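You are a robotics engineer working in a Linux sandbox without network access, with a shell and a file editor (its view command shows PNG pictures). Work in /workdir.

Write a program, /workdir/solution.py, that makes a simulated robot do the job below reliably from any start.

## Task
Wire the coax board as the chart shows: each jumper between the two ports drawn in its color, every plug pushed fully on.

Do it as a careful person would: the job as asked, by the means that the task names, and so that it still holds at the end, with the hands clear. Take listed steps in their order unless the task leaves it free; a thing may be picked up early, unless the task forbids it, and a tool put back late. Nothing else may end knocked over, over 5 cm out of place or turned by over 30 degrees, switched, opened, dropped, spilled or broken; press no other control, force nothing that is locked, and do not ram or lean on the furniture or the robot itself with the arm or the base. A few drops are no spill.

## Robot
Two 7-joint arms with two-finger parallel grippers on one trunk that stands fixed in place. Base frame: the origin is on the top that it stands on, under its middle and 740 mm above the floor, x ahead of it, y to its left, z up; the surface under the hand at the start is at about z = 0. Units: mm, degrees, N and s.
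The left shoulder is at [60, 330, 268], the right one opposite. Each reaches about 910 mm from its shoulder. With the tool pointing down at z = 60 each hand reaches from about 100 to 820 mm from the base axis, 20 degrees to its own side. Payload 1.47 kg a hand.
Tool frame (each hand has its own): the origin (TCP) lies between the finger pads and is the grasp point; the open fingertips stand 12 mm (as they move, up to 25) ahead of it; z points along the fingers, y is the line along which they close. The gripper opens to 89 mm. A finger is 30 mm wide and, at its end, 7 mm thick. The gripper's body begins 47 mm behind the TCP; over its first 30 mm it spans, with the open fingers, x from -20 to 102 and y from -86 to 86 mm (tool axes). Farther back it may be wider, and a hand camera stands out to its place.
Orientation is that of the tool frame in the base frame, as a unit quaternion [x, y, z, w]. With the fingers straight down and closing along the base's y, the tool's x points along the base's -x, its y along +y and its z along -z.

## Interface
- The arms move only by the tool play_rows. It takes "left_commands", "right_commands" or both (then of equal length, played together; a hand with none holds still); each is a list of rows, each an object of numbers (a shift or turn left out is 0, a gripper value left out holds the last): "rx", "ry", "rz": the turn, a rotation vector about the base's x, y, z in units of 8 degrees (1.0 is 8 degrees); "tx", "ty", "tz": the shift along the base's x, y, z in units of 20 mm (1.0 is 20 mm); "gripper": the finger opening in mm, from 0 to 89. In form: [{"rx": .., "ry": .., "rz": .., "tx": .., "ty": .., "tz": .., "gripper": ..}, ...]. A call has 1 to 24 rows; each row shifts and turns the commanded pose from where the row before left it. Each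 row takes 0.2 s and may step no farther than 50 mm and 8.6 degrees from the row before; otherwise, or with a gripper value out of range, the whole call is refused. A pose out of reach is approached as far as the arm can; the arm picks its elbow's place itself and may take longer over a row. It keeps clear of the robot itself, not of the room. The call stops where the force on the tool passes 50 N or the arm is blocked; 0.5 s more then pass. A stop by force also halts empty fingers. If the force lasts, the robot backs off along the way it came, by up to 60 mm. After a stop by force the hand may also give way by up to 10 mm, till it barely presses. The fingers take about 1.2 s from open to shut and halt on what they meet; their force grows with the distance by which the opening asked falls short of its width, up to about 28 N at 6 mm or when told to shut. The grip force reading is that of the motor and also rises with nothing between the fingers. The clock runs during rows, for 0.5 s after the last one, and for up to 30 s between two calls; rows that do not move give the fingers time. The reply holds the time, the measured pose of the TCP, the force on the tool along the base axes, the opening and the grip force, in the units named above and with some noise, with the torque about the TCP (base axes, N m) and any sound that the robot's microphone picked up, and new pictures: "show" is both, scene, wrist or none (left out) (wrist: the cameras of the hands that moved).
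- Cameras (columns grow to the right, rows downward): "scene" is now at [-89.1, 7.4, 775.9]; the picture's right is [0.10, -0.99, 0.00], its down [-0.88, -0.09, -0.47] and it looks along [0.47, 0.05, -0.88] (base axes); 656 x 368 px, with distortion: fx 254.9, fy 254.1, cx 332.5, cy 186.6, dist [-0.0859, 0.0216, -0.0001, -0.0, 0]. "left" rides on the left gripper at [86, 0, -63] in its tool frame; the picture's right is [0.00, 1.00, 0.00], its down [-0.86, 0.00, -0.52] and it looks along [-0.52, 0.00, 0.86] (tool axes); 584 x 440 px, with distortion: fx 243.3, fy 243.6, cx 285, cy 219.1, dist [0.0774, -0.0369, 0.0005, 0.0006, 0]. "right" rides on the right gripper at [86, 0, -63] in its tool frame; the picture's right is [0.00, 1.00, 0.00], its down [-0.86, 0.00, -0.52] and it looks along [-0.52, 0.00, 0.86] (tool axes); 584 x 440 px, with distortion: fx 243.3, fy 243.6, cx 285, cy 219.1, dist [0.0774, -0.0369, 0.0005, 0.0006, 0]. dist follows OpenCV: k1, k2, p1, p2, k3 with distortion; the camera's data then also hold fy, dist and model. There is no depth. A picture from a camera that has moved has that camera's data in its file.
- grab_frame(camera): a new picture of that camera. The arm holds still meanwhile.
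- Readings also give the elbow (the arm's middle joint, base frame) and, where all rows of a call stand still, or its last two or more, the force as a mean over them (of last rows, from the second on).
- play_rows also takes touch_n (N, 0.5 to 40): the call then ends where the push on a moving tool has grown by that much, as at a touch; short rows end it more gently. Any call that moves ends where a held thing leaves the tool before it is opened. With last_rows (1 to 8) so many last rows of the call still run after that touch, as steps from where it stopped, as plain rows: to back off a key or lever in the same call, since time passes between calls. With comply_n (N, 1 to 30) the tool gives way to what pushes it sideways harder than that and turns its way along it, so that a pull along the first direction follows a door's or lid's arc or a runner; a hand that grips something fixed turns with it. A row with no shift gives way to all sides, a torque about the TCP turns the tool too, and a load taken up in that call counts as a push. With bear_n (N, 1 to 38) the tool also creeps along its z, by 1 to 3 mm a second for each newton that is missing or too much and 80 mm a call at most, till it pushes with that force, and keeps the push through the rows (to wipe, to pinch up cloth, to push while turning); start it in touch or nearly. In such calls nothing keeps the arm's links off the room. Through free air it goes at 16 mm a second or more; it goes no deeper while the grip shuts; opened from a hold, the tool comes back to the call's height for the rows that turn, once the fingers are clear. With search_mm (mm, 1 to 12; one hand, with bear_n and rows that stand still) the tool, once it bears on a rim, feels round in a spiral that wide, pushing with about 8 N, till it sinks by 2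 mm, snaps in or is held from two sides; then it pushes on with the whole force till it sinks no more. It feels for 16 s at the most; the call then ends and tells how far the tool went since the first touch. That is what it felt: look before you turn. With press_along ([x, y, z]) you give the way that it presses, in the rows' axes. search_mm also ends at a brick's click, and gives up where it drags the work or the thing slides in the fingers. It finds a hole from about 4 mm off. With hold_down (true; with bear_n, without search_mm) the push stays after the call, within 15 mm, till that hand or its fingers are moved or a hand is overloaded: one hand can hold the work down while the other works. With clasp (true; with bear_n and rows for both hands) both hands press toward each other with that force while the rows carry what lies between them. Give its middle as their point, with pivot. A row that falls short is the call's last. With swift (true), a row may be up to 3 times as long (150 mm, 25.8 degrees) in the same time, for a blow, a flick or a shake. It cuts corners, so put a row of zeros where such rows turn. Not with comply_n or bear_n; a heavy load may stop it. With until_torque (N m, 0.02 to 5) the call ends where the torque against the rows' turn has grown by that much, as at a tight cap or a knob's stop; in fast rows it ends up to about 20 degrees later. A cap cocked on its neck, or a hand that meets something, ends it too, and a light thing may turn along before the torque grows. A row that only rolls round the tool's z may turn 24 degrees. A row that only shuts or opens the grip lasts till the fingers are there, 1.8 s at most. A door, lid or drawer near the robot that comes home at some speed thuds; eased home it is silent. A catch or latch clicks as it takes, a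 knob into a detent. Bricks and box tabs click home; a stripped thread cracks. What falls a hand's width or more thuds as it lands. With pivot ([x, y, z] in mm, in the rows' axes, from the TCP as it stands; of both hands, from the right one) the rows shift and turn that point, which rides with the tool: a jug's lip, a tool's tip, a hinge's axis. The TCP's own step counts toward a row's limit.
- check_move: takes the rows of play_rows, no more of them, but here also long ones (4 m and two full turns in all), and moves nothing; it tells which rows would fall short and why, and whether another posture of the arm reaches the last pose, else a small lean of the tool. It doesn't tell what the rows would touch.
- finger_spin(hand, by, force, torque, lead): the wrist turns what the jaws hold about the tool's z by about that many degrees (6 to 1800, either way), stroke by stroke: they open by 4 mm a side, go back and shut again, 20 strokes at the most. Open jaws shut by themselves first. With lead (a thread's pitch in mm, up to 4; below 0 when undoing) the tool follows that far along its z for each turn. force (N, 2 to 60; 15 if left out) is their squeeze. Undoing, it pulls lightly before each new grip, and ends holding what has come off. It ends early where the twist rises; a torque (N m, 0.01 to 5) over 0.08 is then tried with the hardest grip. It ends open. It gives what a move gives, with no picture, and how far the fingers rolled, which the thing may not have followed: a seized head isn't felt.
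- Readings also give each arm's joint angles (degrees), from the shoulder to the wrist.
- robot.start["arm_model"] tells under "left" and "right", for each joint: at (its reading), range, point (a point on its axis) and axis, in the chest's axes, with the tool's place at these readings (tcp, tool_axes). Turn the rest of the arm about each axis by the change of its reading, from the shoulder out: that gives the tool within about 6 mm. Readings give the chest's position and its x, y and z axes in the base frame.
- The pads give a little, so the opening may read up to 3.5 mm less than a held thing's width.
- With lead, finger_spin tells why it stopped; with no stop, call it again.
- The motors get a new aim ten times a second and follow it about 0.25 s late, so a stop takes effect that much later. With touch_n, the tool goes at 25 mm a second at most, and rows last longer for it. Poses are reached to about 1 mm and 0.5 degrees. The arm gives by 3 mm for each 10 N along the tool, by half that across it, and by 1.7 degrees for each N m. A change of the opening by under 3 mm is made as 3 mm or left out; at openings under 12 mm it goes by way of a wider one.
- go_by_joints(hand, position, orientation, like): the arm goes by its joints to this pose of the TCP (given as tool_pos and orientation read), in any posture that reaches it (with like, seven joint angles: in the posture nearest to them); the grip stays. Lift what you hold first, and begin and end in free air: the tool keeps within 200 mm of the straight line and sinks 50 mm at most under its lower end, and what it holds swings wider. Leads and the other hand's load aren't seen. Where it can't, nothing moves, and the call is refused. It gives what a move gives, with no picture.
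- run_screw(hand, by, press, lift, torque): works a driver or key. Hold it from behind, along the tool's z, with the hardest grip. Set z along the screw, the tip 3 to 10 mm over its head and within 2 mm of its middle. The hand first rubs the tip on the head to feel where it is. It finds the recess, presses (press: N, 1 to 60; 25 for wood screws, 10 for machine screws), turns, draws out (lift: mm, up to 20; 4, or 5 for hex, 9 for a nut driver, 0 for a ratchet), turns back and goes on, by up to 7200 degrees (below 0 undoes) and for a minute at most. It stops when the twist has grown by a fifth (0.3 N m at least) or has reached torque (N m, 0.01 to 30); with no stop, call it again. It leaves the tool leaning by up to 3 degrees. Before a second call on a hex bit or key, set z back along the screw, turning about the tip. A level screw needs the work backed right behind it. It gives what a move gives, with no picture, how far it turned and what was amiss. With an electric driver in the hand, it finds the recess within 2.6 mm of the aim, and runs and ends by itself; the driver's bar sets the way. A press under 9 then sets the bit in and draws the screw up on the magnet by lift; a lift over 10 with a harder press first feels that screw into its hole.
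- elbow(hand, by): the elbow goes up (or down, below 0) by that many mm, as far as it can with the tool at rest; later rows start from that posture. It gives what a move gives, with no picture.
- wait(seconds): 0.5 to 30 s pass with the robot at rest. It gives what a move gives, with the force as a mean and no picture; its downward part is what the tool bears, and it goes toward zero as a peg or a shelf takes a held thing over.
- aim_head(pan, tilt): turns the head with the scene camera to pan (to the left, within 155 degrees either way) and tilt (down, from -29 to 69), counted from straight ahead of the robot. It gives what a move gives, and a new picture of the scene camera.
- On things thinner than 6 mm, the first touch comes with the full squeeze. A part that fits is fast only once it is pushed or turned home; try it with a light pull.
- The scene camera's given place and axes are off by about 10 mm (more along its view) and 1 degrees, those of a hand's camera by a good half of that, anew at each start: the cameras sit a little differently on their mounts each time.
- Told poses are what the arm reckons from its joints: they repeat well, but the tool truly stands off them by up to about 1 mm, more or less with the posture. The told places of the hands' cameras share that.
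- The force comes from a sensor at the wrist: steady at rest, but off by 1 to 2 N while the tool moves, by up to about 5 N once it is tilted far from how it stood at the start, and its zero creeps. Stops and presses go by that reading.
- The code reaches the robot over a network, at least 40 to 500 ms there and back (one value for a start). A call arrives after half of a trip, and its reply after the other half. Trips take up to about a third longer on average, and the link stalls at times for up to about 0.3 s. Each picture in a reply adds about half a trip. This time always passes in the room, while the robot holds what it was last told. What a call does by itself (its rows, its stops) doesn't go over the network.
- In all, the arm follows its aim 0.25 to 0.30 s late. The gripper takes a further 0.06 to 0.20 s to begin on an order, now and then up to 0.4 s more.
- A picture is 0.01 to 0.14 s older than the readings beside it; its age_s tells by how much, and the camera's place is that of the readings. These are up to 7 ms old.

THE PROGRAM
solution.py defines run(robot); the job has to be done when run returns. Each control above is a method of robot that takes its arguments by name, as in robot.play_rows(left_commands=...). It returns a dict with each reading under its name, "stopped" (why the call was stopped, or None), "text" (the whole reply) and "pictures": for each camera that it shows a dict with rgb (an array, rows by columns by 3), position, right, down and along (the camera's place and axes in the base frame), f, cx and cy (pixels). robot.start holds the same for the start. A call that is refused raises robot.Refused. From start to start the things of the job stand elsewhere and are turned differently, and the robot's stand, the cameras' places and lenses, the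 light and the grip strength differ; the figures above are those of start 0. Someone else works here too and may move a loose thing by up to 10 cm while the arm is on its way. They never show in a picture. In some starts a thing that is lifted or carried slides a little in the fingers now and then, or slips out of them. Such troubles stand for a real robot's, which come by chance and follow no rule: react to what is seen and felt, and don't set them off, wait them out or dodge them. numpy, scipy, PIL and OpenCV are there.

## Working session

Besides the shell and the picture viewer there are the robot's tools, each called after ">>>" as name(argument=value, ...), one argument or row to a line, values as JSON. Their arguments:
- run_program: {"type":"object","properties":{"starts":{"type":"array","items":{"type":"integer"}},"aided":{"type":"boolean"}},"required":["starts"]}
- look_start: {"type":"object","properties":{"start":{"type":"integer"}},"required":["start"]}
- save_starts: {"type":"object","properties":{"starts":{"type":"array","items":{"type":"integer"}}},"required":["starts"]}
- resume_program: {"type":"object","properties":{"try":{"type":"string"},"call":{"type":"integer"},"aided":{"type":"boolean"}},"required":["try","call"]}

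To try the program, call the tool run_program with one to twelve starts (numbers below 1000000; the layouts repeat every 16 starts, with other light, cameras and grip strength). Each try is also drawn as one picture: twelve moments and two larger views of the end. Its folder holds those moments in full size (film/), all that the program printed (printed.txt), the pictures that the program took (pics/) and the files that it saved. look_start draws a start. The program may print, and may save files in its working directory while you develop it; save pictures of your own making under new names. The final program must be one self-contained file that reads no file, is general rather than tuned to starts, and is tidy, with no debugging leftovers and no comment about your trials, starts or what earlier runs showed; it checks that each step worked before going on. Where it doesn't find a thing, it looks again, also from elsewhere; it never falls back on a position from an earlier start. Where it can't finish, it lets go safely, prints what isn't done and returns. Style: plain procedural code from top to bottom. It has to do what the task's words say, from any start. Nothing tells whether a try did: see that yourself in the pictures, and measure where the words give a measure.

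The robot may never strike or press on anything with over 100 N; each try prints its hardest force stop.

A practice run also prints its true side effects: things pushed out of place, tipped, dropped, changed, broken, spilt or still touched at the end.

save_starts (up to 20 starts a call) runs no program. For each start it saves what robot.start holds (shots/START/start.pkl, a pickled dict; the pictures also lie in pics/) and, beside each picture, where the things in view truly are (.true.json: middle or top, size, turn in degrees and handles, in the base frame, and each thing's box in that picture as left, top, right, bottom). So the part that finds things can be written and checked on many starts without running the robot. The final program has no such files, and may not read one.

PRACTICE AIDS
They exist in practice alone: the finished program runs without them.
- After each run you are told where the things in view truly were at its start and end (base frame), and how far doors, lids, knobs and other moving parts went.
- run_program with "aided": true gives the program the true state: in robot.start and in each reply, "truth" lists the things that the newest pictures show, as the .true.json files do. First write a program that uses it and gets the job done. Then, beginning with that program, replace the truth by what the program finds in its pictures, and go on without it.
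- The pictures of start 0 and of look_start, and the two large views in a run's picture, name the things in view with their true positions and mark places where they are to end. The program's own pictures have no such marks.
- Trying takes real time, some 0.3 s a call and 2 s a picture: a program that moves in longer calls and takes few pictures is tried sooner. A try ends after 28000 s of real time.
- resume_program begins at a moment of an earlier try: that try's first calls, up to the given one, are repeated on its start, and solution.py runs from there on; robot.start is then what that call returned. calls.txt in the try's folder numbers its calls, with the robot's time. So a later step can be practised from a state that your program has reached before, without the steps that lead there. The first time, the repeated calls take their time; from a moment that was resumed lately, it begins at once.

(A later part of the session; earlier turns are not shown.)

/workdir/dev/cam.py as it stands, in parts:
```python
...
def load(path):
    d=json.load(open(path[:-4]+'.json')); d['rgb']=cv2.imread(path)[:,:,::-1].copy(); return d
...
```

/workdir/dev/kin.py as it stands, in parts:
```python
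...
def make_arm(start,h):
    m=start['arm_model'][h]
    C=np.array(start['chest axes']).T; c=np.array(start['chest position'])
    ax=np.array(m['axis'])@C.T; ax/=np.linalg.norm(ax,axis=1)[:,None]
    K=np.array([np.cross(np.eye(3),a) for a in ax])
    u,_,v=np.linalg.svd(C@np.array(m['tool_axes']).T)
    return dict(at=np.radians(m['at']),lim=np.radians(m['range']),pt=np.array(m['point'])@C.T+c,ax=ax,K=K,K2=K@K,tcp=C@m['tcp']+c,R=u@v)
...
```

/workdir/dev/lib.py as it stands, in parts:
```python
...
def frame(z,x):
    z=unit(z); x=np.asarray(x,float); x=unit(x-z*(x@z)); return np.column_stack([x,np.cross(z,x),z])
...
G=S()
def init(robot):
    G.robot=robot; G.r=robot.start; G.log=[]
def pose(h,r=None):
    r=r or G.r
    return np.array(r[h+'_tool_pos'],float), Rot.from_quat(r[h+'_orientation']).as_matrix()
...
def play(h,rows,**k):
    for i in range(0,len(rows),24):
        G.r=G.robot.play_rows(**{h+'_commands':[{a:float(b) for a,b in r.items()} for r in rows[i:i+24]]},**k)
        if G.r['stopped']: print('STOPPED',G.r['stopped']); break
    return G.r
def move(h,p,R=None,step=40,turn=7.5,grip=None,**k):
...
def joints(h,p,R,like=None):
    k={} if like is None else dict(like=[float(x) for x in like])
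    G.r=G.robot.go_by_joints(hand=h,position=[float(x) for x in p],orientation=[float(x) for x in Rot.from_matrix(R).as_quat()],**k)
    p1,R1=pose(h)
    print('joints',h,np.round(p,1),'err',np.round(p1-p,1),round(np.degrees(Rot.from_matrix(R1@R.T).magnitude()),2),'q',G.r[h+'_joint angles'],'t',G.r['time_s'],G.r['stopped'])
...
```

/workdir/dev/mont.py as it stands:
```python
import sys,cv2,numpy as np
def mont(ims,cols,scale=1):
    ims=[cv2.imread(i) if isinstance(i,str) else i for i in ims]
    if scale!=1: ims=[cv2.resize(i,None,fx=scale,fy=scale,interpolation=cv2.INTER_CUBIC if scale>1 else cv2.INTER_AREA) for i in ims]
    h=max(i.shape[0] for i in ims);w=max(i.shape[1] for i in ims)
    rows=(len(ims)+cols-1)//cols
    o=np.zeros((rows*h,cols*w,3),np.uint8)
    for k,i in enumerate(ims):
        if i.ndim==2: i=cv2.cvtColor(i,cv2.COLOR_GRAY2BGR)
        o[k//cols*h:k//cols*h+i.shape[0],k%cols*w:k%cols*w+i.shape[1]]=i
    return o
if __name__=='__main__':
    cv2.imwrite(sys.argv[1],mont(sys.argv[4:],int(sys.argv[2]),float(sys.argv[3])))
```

View /workdir/dev/b.png

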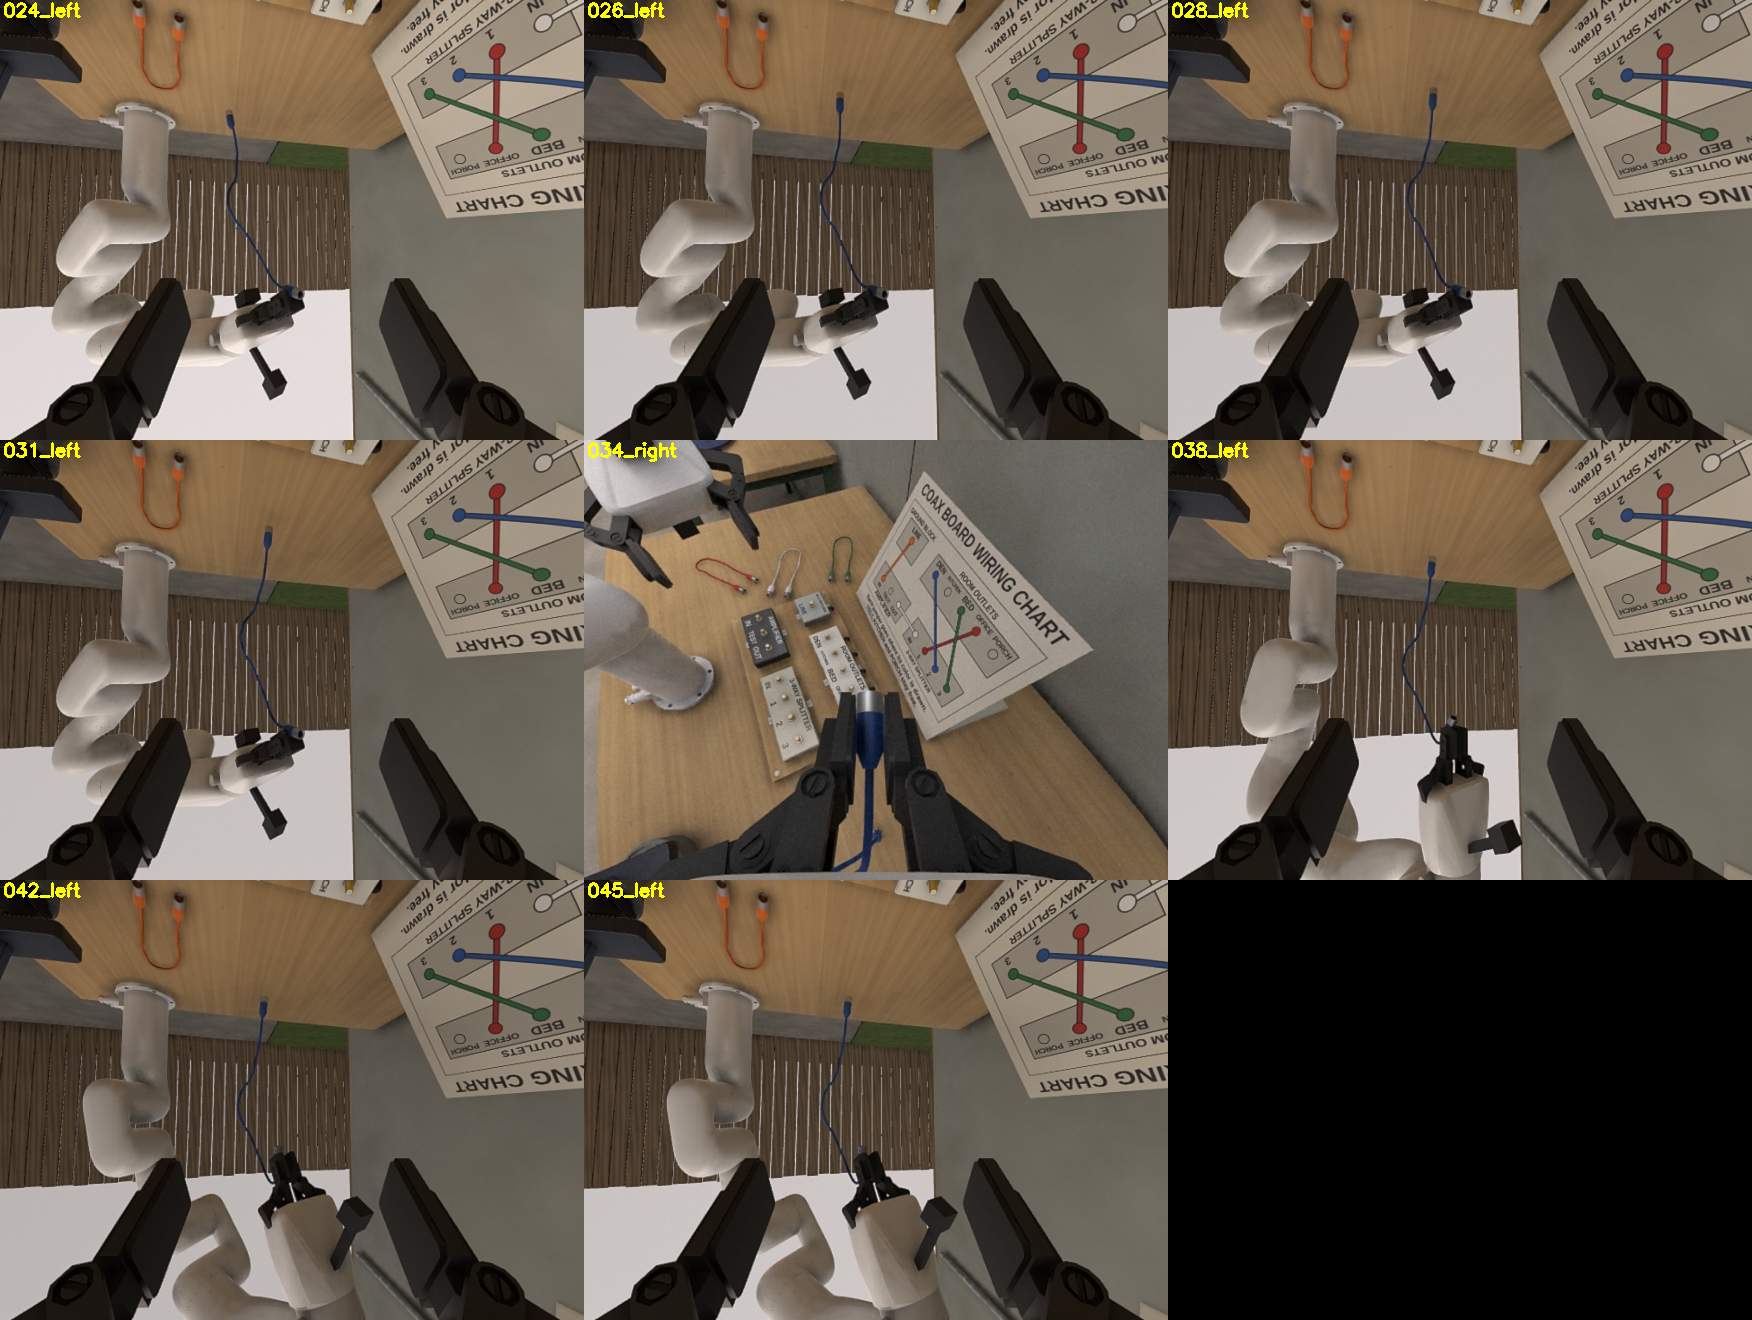

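View /workdir/dev/a.png

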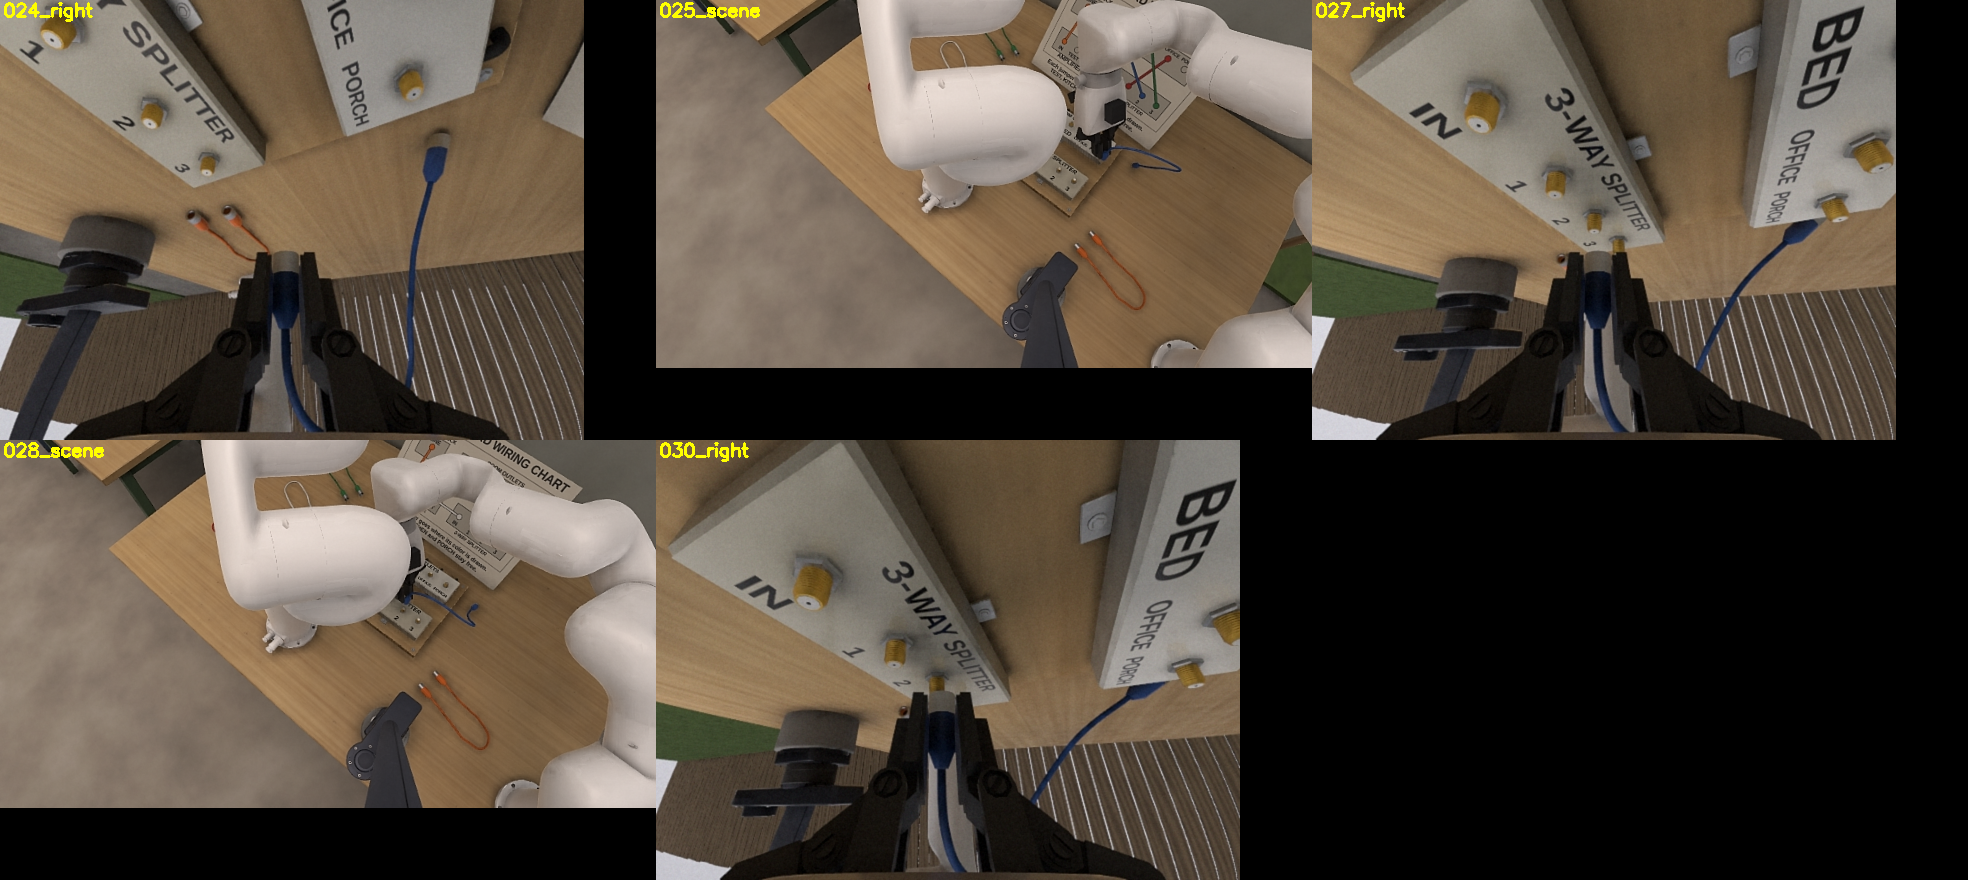

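```bash
cd /workdir && cat > solution.py <<'EOF'
import sys; sys.path.insert(0,'/workdir/dev')
import lib, kin
from lib import *
lib.print=lambda *a:None
np.set_printoptions(precision=1,suppress=True,linewidth=170)
def run(robot):
    init(robot)
    A={h:kin.make_arm(robot.start,h) for h in ('left','right')}
    Q=lambda h:np.radians(G.r[h+'_joint angles'])
    def leg(h,q):
        t,R,_,_=kin.fk(A[h],q); t0=G.r['time_s']; q0=Q(h); p0=pose(h)[0]
        try: joints(h,t[0],R[0],np.degrees(q))
        except robot.Refused as e: print('refused',e); return
        print('leg',round(np.degrees(np.abs(q-q0).max())),'deg',round(np.linalg.norm(t[0]-p0)),'mm',round(G.r['time_s']-t0,2),'s err',np.degrees(Q(h)-q),pose(h)[0]-t[0])
    leg('left',Q('left')+np.radians([70,0,0,0,0,0,0]))
    h='right'
    for d in ([0,-3,0,0,0,0,0],[-6,0,0,0,0,0,0],[-15,-5,0,0,0,0,0],[-30,0,30,0,0,0,0],[30,0,-60,0,20,0,0],[-20,0,20,0,-20,0,130],[0,0,0,0,0,0,130]):
        leg(h,Q(h)+np.radians(d))
    def R30(yaw):
        o=np.array([np.cos(yaw),np.sin(yaw),0]); return frame(-Z*.866-o*.5,o)
    R=R30(np.radians(-70)); p=np.array([330,-100,350.])
    q,ok=kin.ik(A[h],p,R,Q(h)); leg(h,q[0])
    for p1 in ([330,-100,250],[330,-100,150],[300,0,230],[250,140,230],[250,140,130],[250,250,230],[330,-100,350]):
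        q=Q(h); p0=pose(h)[0]
        for s in np.linspace(0,1,12): q=kin.ik(A[h],p0+(p1-p0)*s,R,q)[0]
        move(h,p1,R,step=25)
        print(p1,np.degrees(Q(h)),'emul err',np.degrees(Q(h)-q[0]),kin.fk(A[h],Q(h))[2][0,3]-kin.fk(A[h],q)[2][0,3])
    q=Q(h); play(h,[{}]*10); print(np.degrees(Q(h)-q))
    print(np.degrees(A[h]['lim']))
EOF
```

```text
(no output)
```

>>> run_program(
  starts=[1],
  aided=true,
)

```text
start 1: the program ran to its end; ended at 36 s after 17 calls; force stops 0; side effects: none; picture: runs/011_start1/film.png
truly, at the start (base frame, mm): orange coax jumper middle [138.0, -124.0, 3.0]; orange coax plug middle [135.0, -18.0, 7.0], turned 65.0 degrees; orange coax plug middle [182.0, -27.0, 7.0], turned 18.0 degrees; white coax jumper middle [370.0, 595.0, 3.0]; white coax plug middle [298.0, 516.0, 7.0], turned -20.0 degrees; white coax plug middle [340.0, 493.0, 7.0], turned 145.0 degrees; red coax jumper middle [185.0, 658.0, 3.0]; red coax plug middle [262.0, 584.0, 7.0], turned -153.0 degrees; blue coax jumper middle [323.0, -101.0, 3.0]; blue coax plug middle [347.0, 3.0, 7.0], turned 17.0 degrees; blue coax plug middle [390.0, -17.0, 7.0], turned -15.0 degrees; green coax jumper middle [537.0, 581.0, 3.0]; green coax plug middle [469.0, 499.0, 7.0], turned -17.0 degrees; green coax plug middle [512.0, 478.0, 7.0], turned 148.0 degrees; wiring chart middle [587.0, 195.0, 133.0], turned -94.0 degrees
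truly, at the end (base frame, mm): orange coax jumper middle [138.0, -124.0, 3.0]; orange coax plug middle [135.0, -18.0, 7.0], turned 65.0 degrees; orange coax plug middle [182.0, -27.0, 7.0], turned 18.0 degrees; white coax jumper middle [370.0, 595.0, 3.0]; white coax plug middle [298.0, 516.0, 7.0], turned -20.0 degrees; white coax plug middle [340.0, 493.0, 7.0], turned 145.0 degrees; red coax jumper middle [185.0, 658.0, 3.0]; red coax plug middle [222.0, 558.0, 7.0], turned 53.0 degrees; red coax plug middle [262.0, 584.0, 7.0], turned -153.0 degrees; blue coax jumper middle [323.0, -101.0, 3.0]; blue coax plug middle [347.0, 3.0, 7.0], turned 17.0 degrees; blue coax plug middle [390.0, -17.0, 7.0], turned -15.0 degrees; green coax jumper middle [537.0, 581.0, 3.0]; green coax plug middle [469.0, 499.0, 7.0], turned -17.0 degrees; green coax plug middle [512.0, 478.0, 7.0], turned 148.0 degrees; wiring chart middle [587.0, 195.0, 133.0], turned -94.0 degrees
refused it found no way there; nothing moved
leg 3 deg 27 mm 1.1 s err [-0.2  0.1  0.2 -0.1  0.1  0.1 -0.1] [ 0.1  0.1 -1. ]
leg 6 deg 53 mm 1.0 s err [ 2.4 -0.2 -2.6  0.3  0.2 -0.2  0. ] [ 0.  -0.4  0.2]
leg 15 deg 140 mm 2.0 s err [ 6.5  0.2 -6.6 -0.3  0.2  0.2 -0.2] [ 0.2  1.2 -0.1]
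leg 30 deg 2 mm 2.3 s err [ 29.8   0.2 -30.2  -0.4   0.6   0.3  -0.4] [0.3 0.6 0.1]
leg 60 deg 181 mm 2.2 s err [-45.8  -0.6  46.5   0.1  -1.   -0.3   0.7] [ 0.1 -0.3  0.1]
leg 130 deg 83 mm 3.4 s err [ 18.5   0.  -18.5   0.    0.2   0.   -0.2] [-0.1  0.8  0.2]
leg 130 deg 0 mm 3.5 s err [-1.3  0.   1.4  0.  -0.2  0.   0.2] [-0.2 -0.  -0.1]
leg 43 deg 332 mm 1.9 s err [ 0.9 -0.1 -0.7  0.1 -0.2 -0.2  0.4] [-0.2 -0.   0.2]
[330, -100, 250] [ 35.3 -27.1 -10.8 143.3  28.3  63.3  82.6] emul err [-1.   0.1  0.8 -0.   0.5  0.3 -0.5] [-1.2  2.   0.1]
[330, -100, 150] [ 37.4 -17.3 -11.6 151.8  36.8  47.9  70.3] emul err [-0.9  0.2  0.8 -0.2  0.4  0.2 -0.4] [-0.2  1.6  0.2]
[300, 0, 230] [ 44.  -19.6  -1.9 141.9  35.   51.2  91.2] emul err [ 1.3 -0.1 -1.  -0.1 -1.  -0.3  0.8] [ 1.1 -1.7 -0.1]
[250, 140, 230] [ 50.4  -4.6  10.4 129.2  37.1  40.8 105.5] emul err [-1.3 -0.   0.9 -0.   0.4  0.3 -0.5] [-0.2  0.1  0. ]
[250, 140, 130] [ 51.4   6.3  12.7 133.6  48.8  27.   92.1] emul err [-0.4  0.1  0.6 -0.1  0.2  0.  -0. ] [ 0.3  0.2 -0.1]
[250, 250, 230] [ 56.2  13.6  11.4 108.4  28.3  39.3 117.7] emul err [-0.5  0.2  0.4 -0.4 -0.2  0.4  0.1] [ 1.2  0.6 -0.5]
[330, -100, 350] [ 40.2 -30.7 -14.4 130.2  23.3  76.3  92.6] emul err [ 3.3 -1.1 -2.5  0.8 -1.3 -1.   1.3] [ 0.9 -9.6 -2.3]
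[ 0.   0.2  0.  -0.1  0.   0.1  0. ]
[[-175.  175.]
 [-116.  118.]
 [-175.  175.]
 [  -3.  181.]
 [-175.  175.]
 [ -95.  178.]
 [-175.  175.]]
```

```bash
cd /workdir && python3 - <<'EOF'
import pickle,sys,numpy as np,glob,json
sys.path.insert(0,'dev')
from kin import *
np.set_printoptions(precision=2,suppress=True,linewidth=170)
st=pickle.load(open('shots/1/start.pkl','rb'))
print(st.keys())
for h in ('left','right'):
    A=make_arm(st,h); print(A['pt'],A['ax'],A['tcp'],np.degrees(A['at']))
for s in range(16):
    st=pickle.load(open(f'shots/{s}/start.pkl','rb'))
    print(s,st['left_tool_pos'],st['right_tool_pos'],st['left_joint angles'],st['right_joint angles'],st['pictures']['scene']['position'],st['head pan, tilt'])
EOF
python3 - <<'EOF'
import sys; sys.path.insert(0,'/workdir/dev')
from mont import *
cv2.imwrite('/workdir/dev/a.png',mont([f'/workdir/shots/{s}/pics/000_scene.png' for s in range(16)],4,0.75))
EOF
```

```text
dict_keys(['stopped', 'text', 'time_s', 'left_tool_pos', 'left_orientation', 'left_contact_force', 'left_wrist_torque', 'left_width', 'left_finger_force', 'left_joint angles', 'left_elbow', 'right_tool_pos', 'right_orientation', 'right_contact_force', 'right_wrist_torque', 'right_width', 'right_finger_force', 'right_joint angles', 'right_elbow', 'chest position', 'chest axes', 'head pan, tilt', 'pictures', 'arm_model'])
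[[ 60.  330.  268.1]
 [ 60.  330.  268.1]
 [-11.8 284.2 548.5]
 [ 34.8 303.1 563.5]
 [358.2 439.2 578.4]
 [358.2 439.2 578.4]
 [427.9 469.4 481.5]] [[ 0.    0.   -1.  ]
 [-0.54  0.84  0.  ]
 [ 0.25  0.16 -0.96]
 [-0.39  0.92  0.05]
 [-0.9  -0.39  0.18]
 [-0.4   0.92  0.  ]
 [-0.   -0.    1.  ]] [427.9 469.5 331.7] [-32.51 -16.9    9.99 116.97   2.93  79.7  156.42]
[[  60.  -330.   268.1]
 [  60.  -330.   268.1]
 [  89.3 -297.8  557.9]
 [ 121.5 -257.   550.1]
 [ 337.6   15.4  598.8]
 [ 337.6   15.4  598.8]
 [ 384.7   75.   501.7]] [[ 0.    0.    1.  ]
 [-0.74  0.67  0.  ]
 [ 0.1   0.11  0.99]
 [-0.78  0.62  0.01]
 [ 0.62  0.78 -0.08]
 [-0.78  0.62 -0.  ]
 [ 0.   -0.   -1.  ]] [384.7  74.8 351.9] [  47.72    8.55    3.98   86.25   -0.65   85.27 -128.24]
0 [398.7, 484.6, 326.7] [387.2, 60.7, 326.1] [-50.8, -22.6, 21.4, 121.3, 8.2, 80.0, 147.7] [46.2, 6.1, 4.2, 93.6, -0.5, 80.3, -129.6] [-89.1   7.4 775.9] [5.9, 62.0]
1 [427.8, 469.6, 331.6] [384.6, 74.8, 351.8] [-32.5, -16.9, 10.0, 117.0, 2.9, 79.7, 156.4] [47.7, 8.6, 4.0, 86.3, -0.6, 85.3, -128.2] [-111.4   42.4  770.3] [41.1, 66.8]
2 [365.2, 393.1, 330.9] [385.3, 68.5, 352.7] [-46.1, -37.0, 24.4, 129.3, 14.5, 85.3, 152.6] [46.9, 7.6, 4.3, 87.2, -0.6, 85.2, -128.8] [-97.5  34.3 775.9] [28.8, 62.1]
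3 [387.5, 439.9, 315.3] [387.0, 61.0, 306.6] [-32.8, -26.7, 11.3, 127.5, 5.1, 78.8, 156.2] [45.8, 5.9, 4.6, 96.9, -0.5, 77.1, -129.5] [-94.7  32.7 777.4] [26.6, 60.9]
4 [314.4, 476.5, 288.4] [385.0, 73.0, 309.4] [-41.6, -37.4, 8.9, 139.4, 5.4, 77.7, 144.3] [46.6, 7.6, 4.9, 94.5, -0.7, 77.9, -128.4] [-99.9  30.8 772.7] [27.2, 64.7]
5 [69.0, 730.0, 334.6] [462.2, 20.4, 358.3] [-86.6, -15.3, -1.8, 115.3, -0.5, 80.0, 91.7] [34.3, 12.0, 8.0, 80.8, -1.7, 87.3, -137.8] [-94.3  27.7 775.8] [22.9, 62.1]
6 [68.3, 730.5, 274.8] [459.7, 53.7, 259.1] [-87.8, -14.8, -1.0, 124.6, -0.3, 70.1, 91.4] [39.9, 15.4, 4.6, 92.4, -1.3, 72.3, -135.3] [-100.9   32.6  772.6] [28.8, 64.7]
7 [68.7, 730.8, 319.2] [456.2, 76.8, 280.1] [-86.7, -15.3, -1.8, 117.8, -0.5, 77.4, 91.7] [42.1, 18.1, 4.5, 85.2, -1.5, 76.7, -133.3] [-93.   27.3 776.7] [22.2, 61.4]
8 [68.2, 730.4, 336.0] [462.6, 11.0, 261.8] [-85.9, -15.2, -2.6, 115.0, -0.7, 80.2, 91.8] [29.8, 10.2, 11.5, 99.0, -2.2, 71.0, -138.2] [-97.9  25.8 772.4] [22.5, 64.9]
9 [68.9, 730.5, 281.9] [462.7, 13.4, 350.7] [-87.6, -15.0, -1.0, 123.6, -0.3, 71.3, 91.4] [35.6, 10.6, 5.7, 83.8, -1.2, 85.5, -138.6] [-97.7  34.1 775.5] [28.6, 62.3]
10 [417.2, 463.9, 324.2] [459.8, 51.6, 265.5] [-32.9, -19.3, 10.2, 120.2, 3.5, 78.8, 156.2] [39.9, 15.0, 4.4, 91.8, -1.2, 73.2, -135.5] [-92.5  28.2 777.6] [22.6, 60.7]
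11 [325.8, 464.9, 357.7] [462.9, 7.0, 324.2] [-47.0, -35.8, 13.6, 126.3, 7.9, 88.8, 143.9] [30.4, 9.4, 10.6, 89.9, -1.8, 80.9, -138.8] [-94.   30.4 777. ] [24.7, 61.2]
12 [69.0, 730.3, 359.3] [460.9, 40.9, 268.5] [-87.1, -15.0, -1.5, 111.0, -0.4, 83.9, 91.6] [36.4, 13.7, 7.2, 93.2, -1.7, 73.2, -136.0] [-106.2   34.8  770. ] [32.9, 67.0]
13 [383.4, 513.2, 286.2] [461.0, 35.0, 251.3] [-34.9, -20.7, 4.6, 127.9, 1.7, 72.8, 148.8] [35.4, 13.3, 7.8, 96.6, -1.9, 70.2, -136.4] [-98.4  37.6 776.7] [31.4, 61.4]
14 [68.8, 730.5, 306.5] [385.5, 68.7, 349.8] [-86.7, -15.3, -1.8, 119.8, -0.5, 75.4, 91.7] [46.8, 7.6, 4.4, 87.8, -0.6, 84.6, -128.8] [-99.8  33.3 773.7] [29.0, 63.8]
15 [360.1, 471.7, 340.0] [462.6, 16.3, 330.0] [-40.6, -29.2, 11.5, 125.3, 5.6, 83.5, 148.8] [30.8, 10.7, 11.3, 87.3, -2.1, 82.2, -137.8] [-102.4   32.7  771.6] [29.7, 65.6]
```

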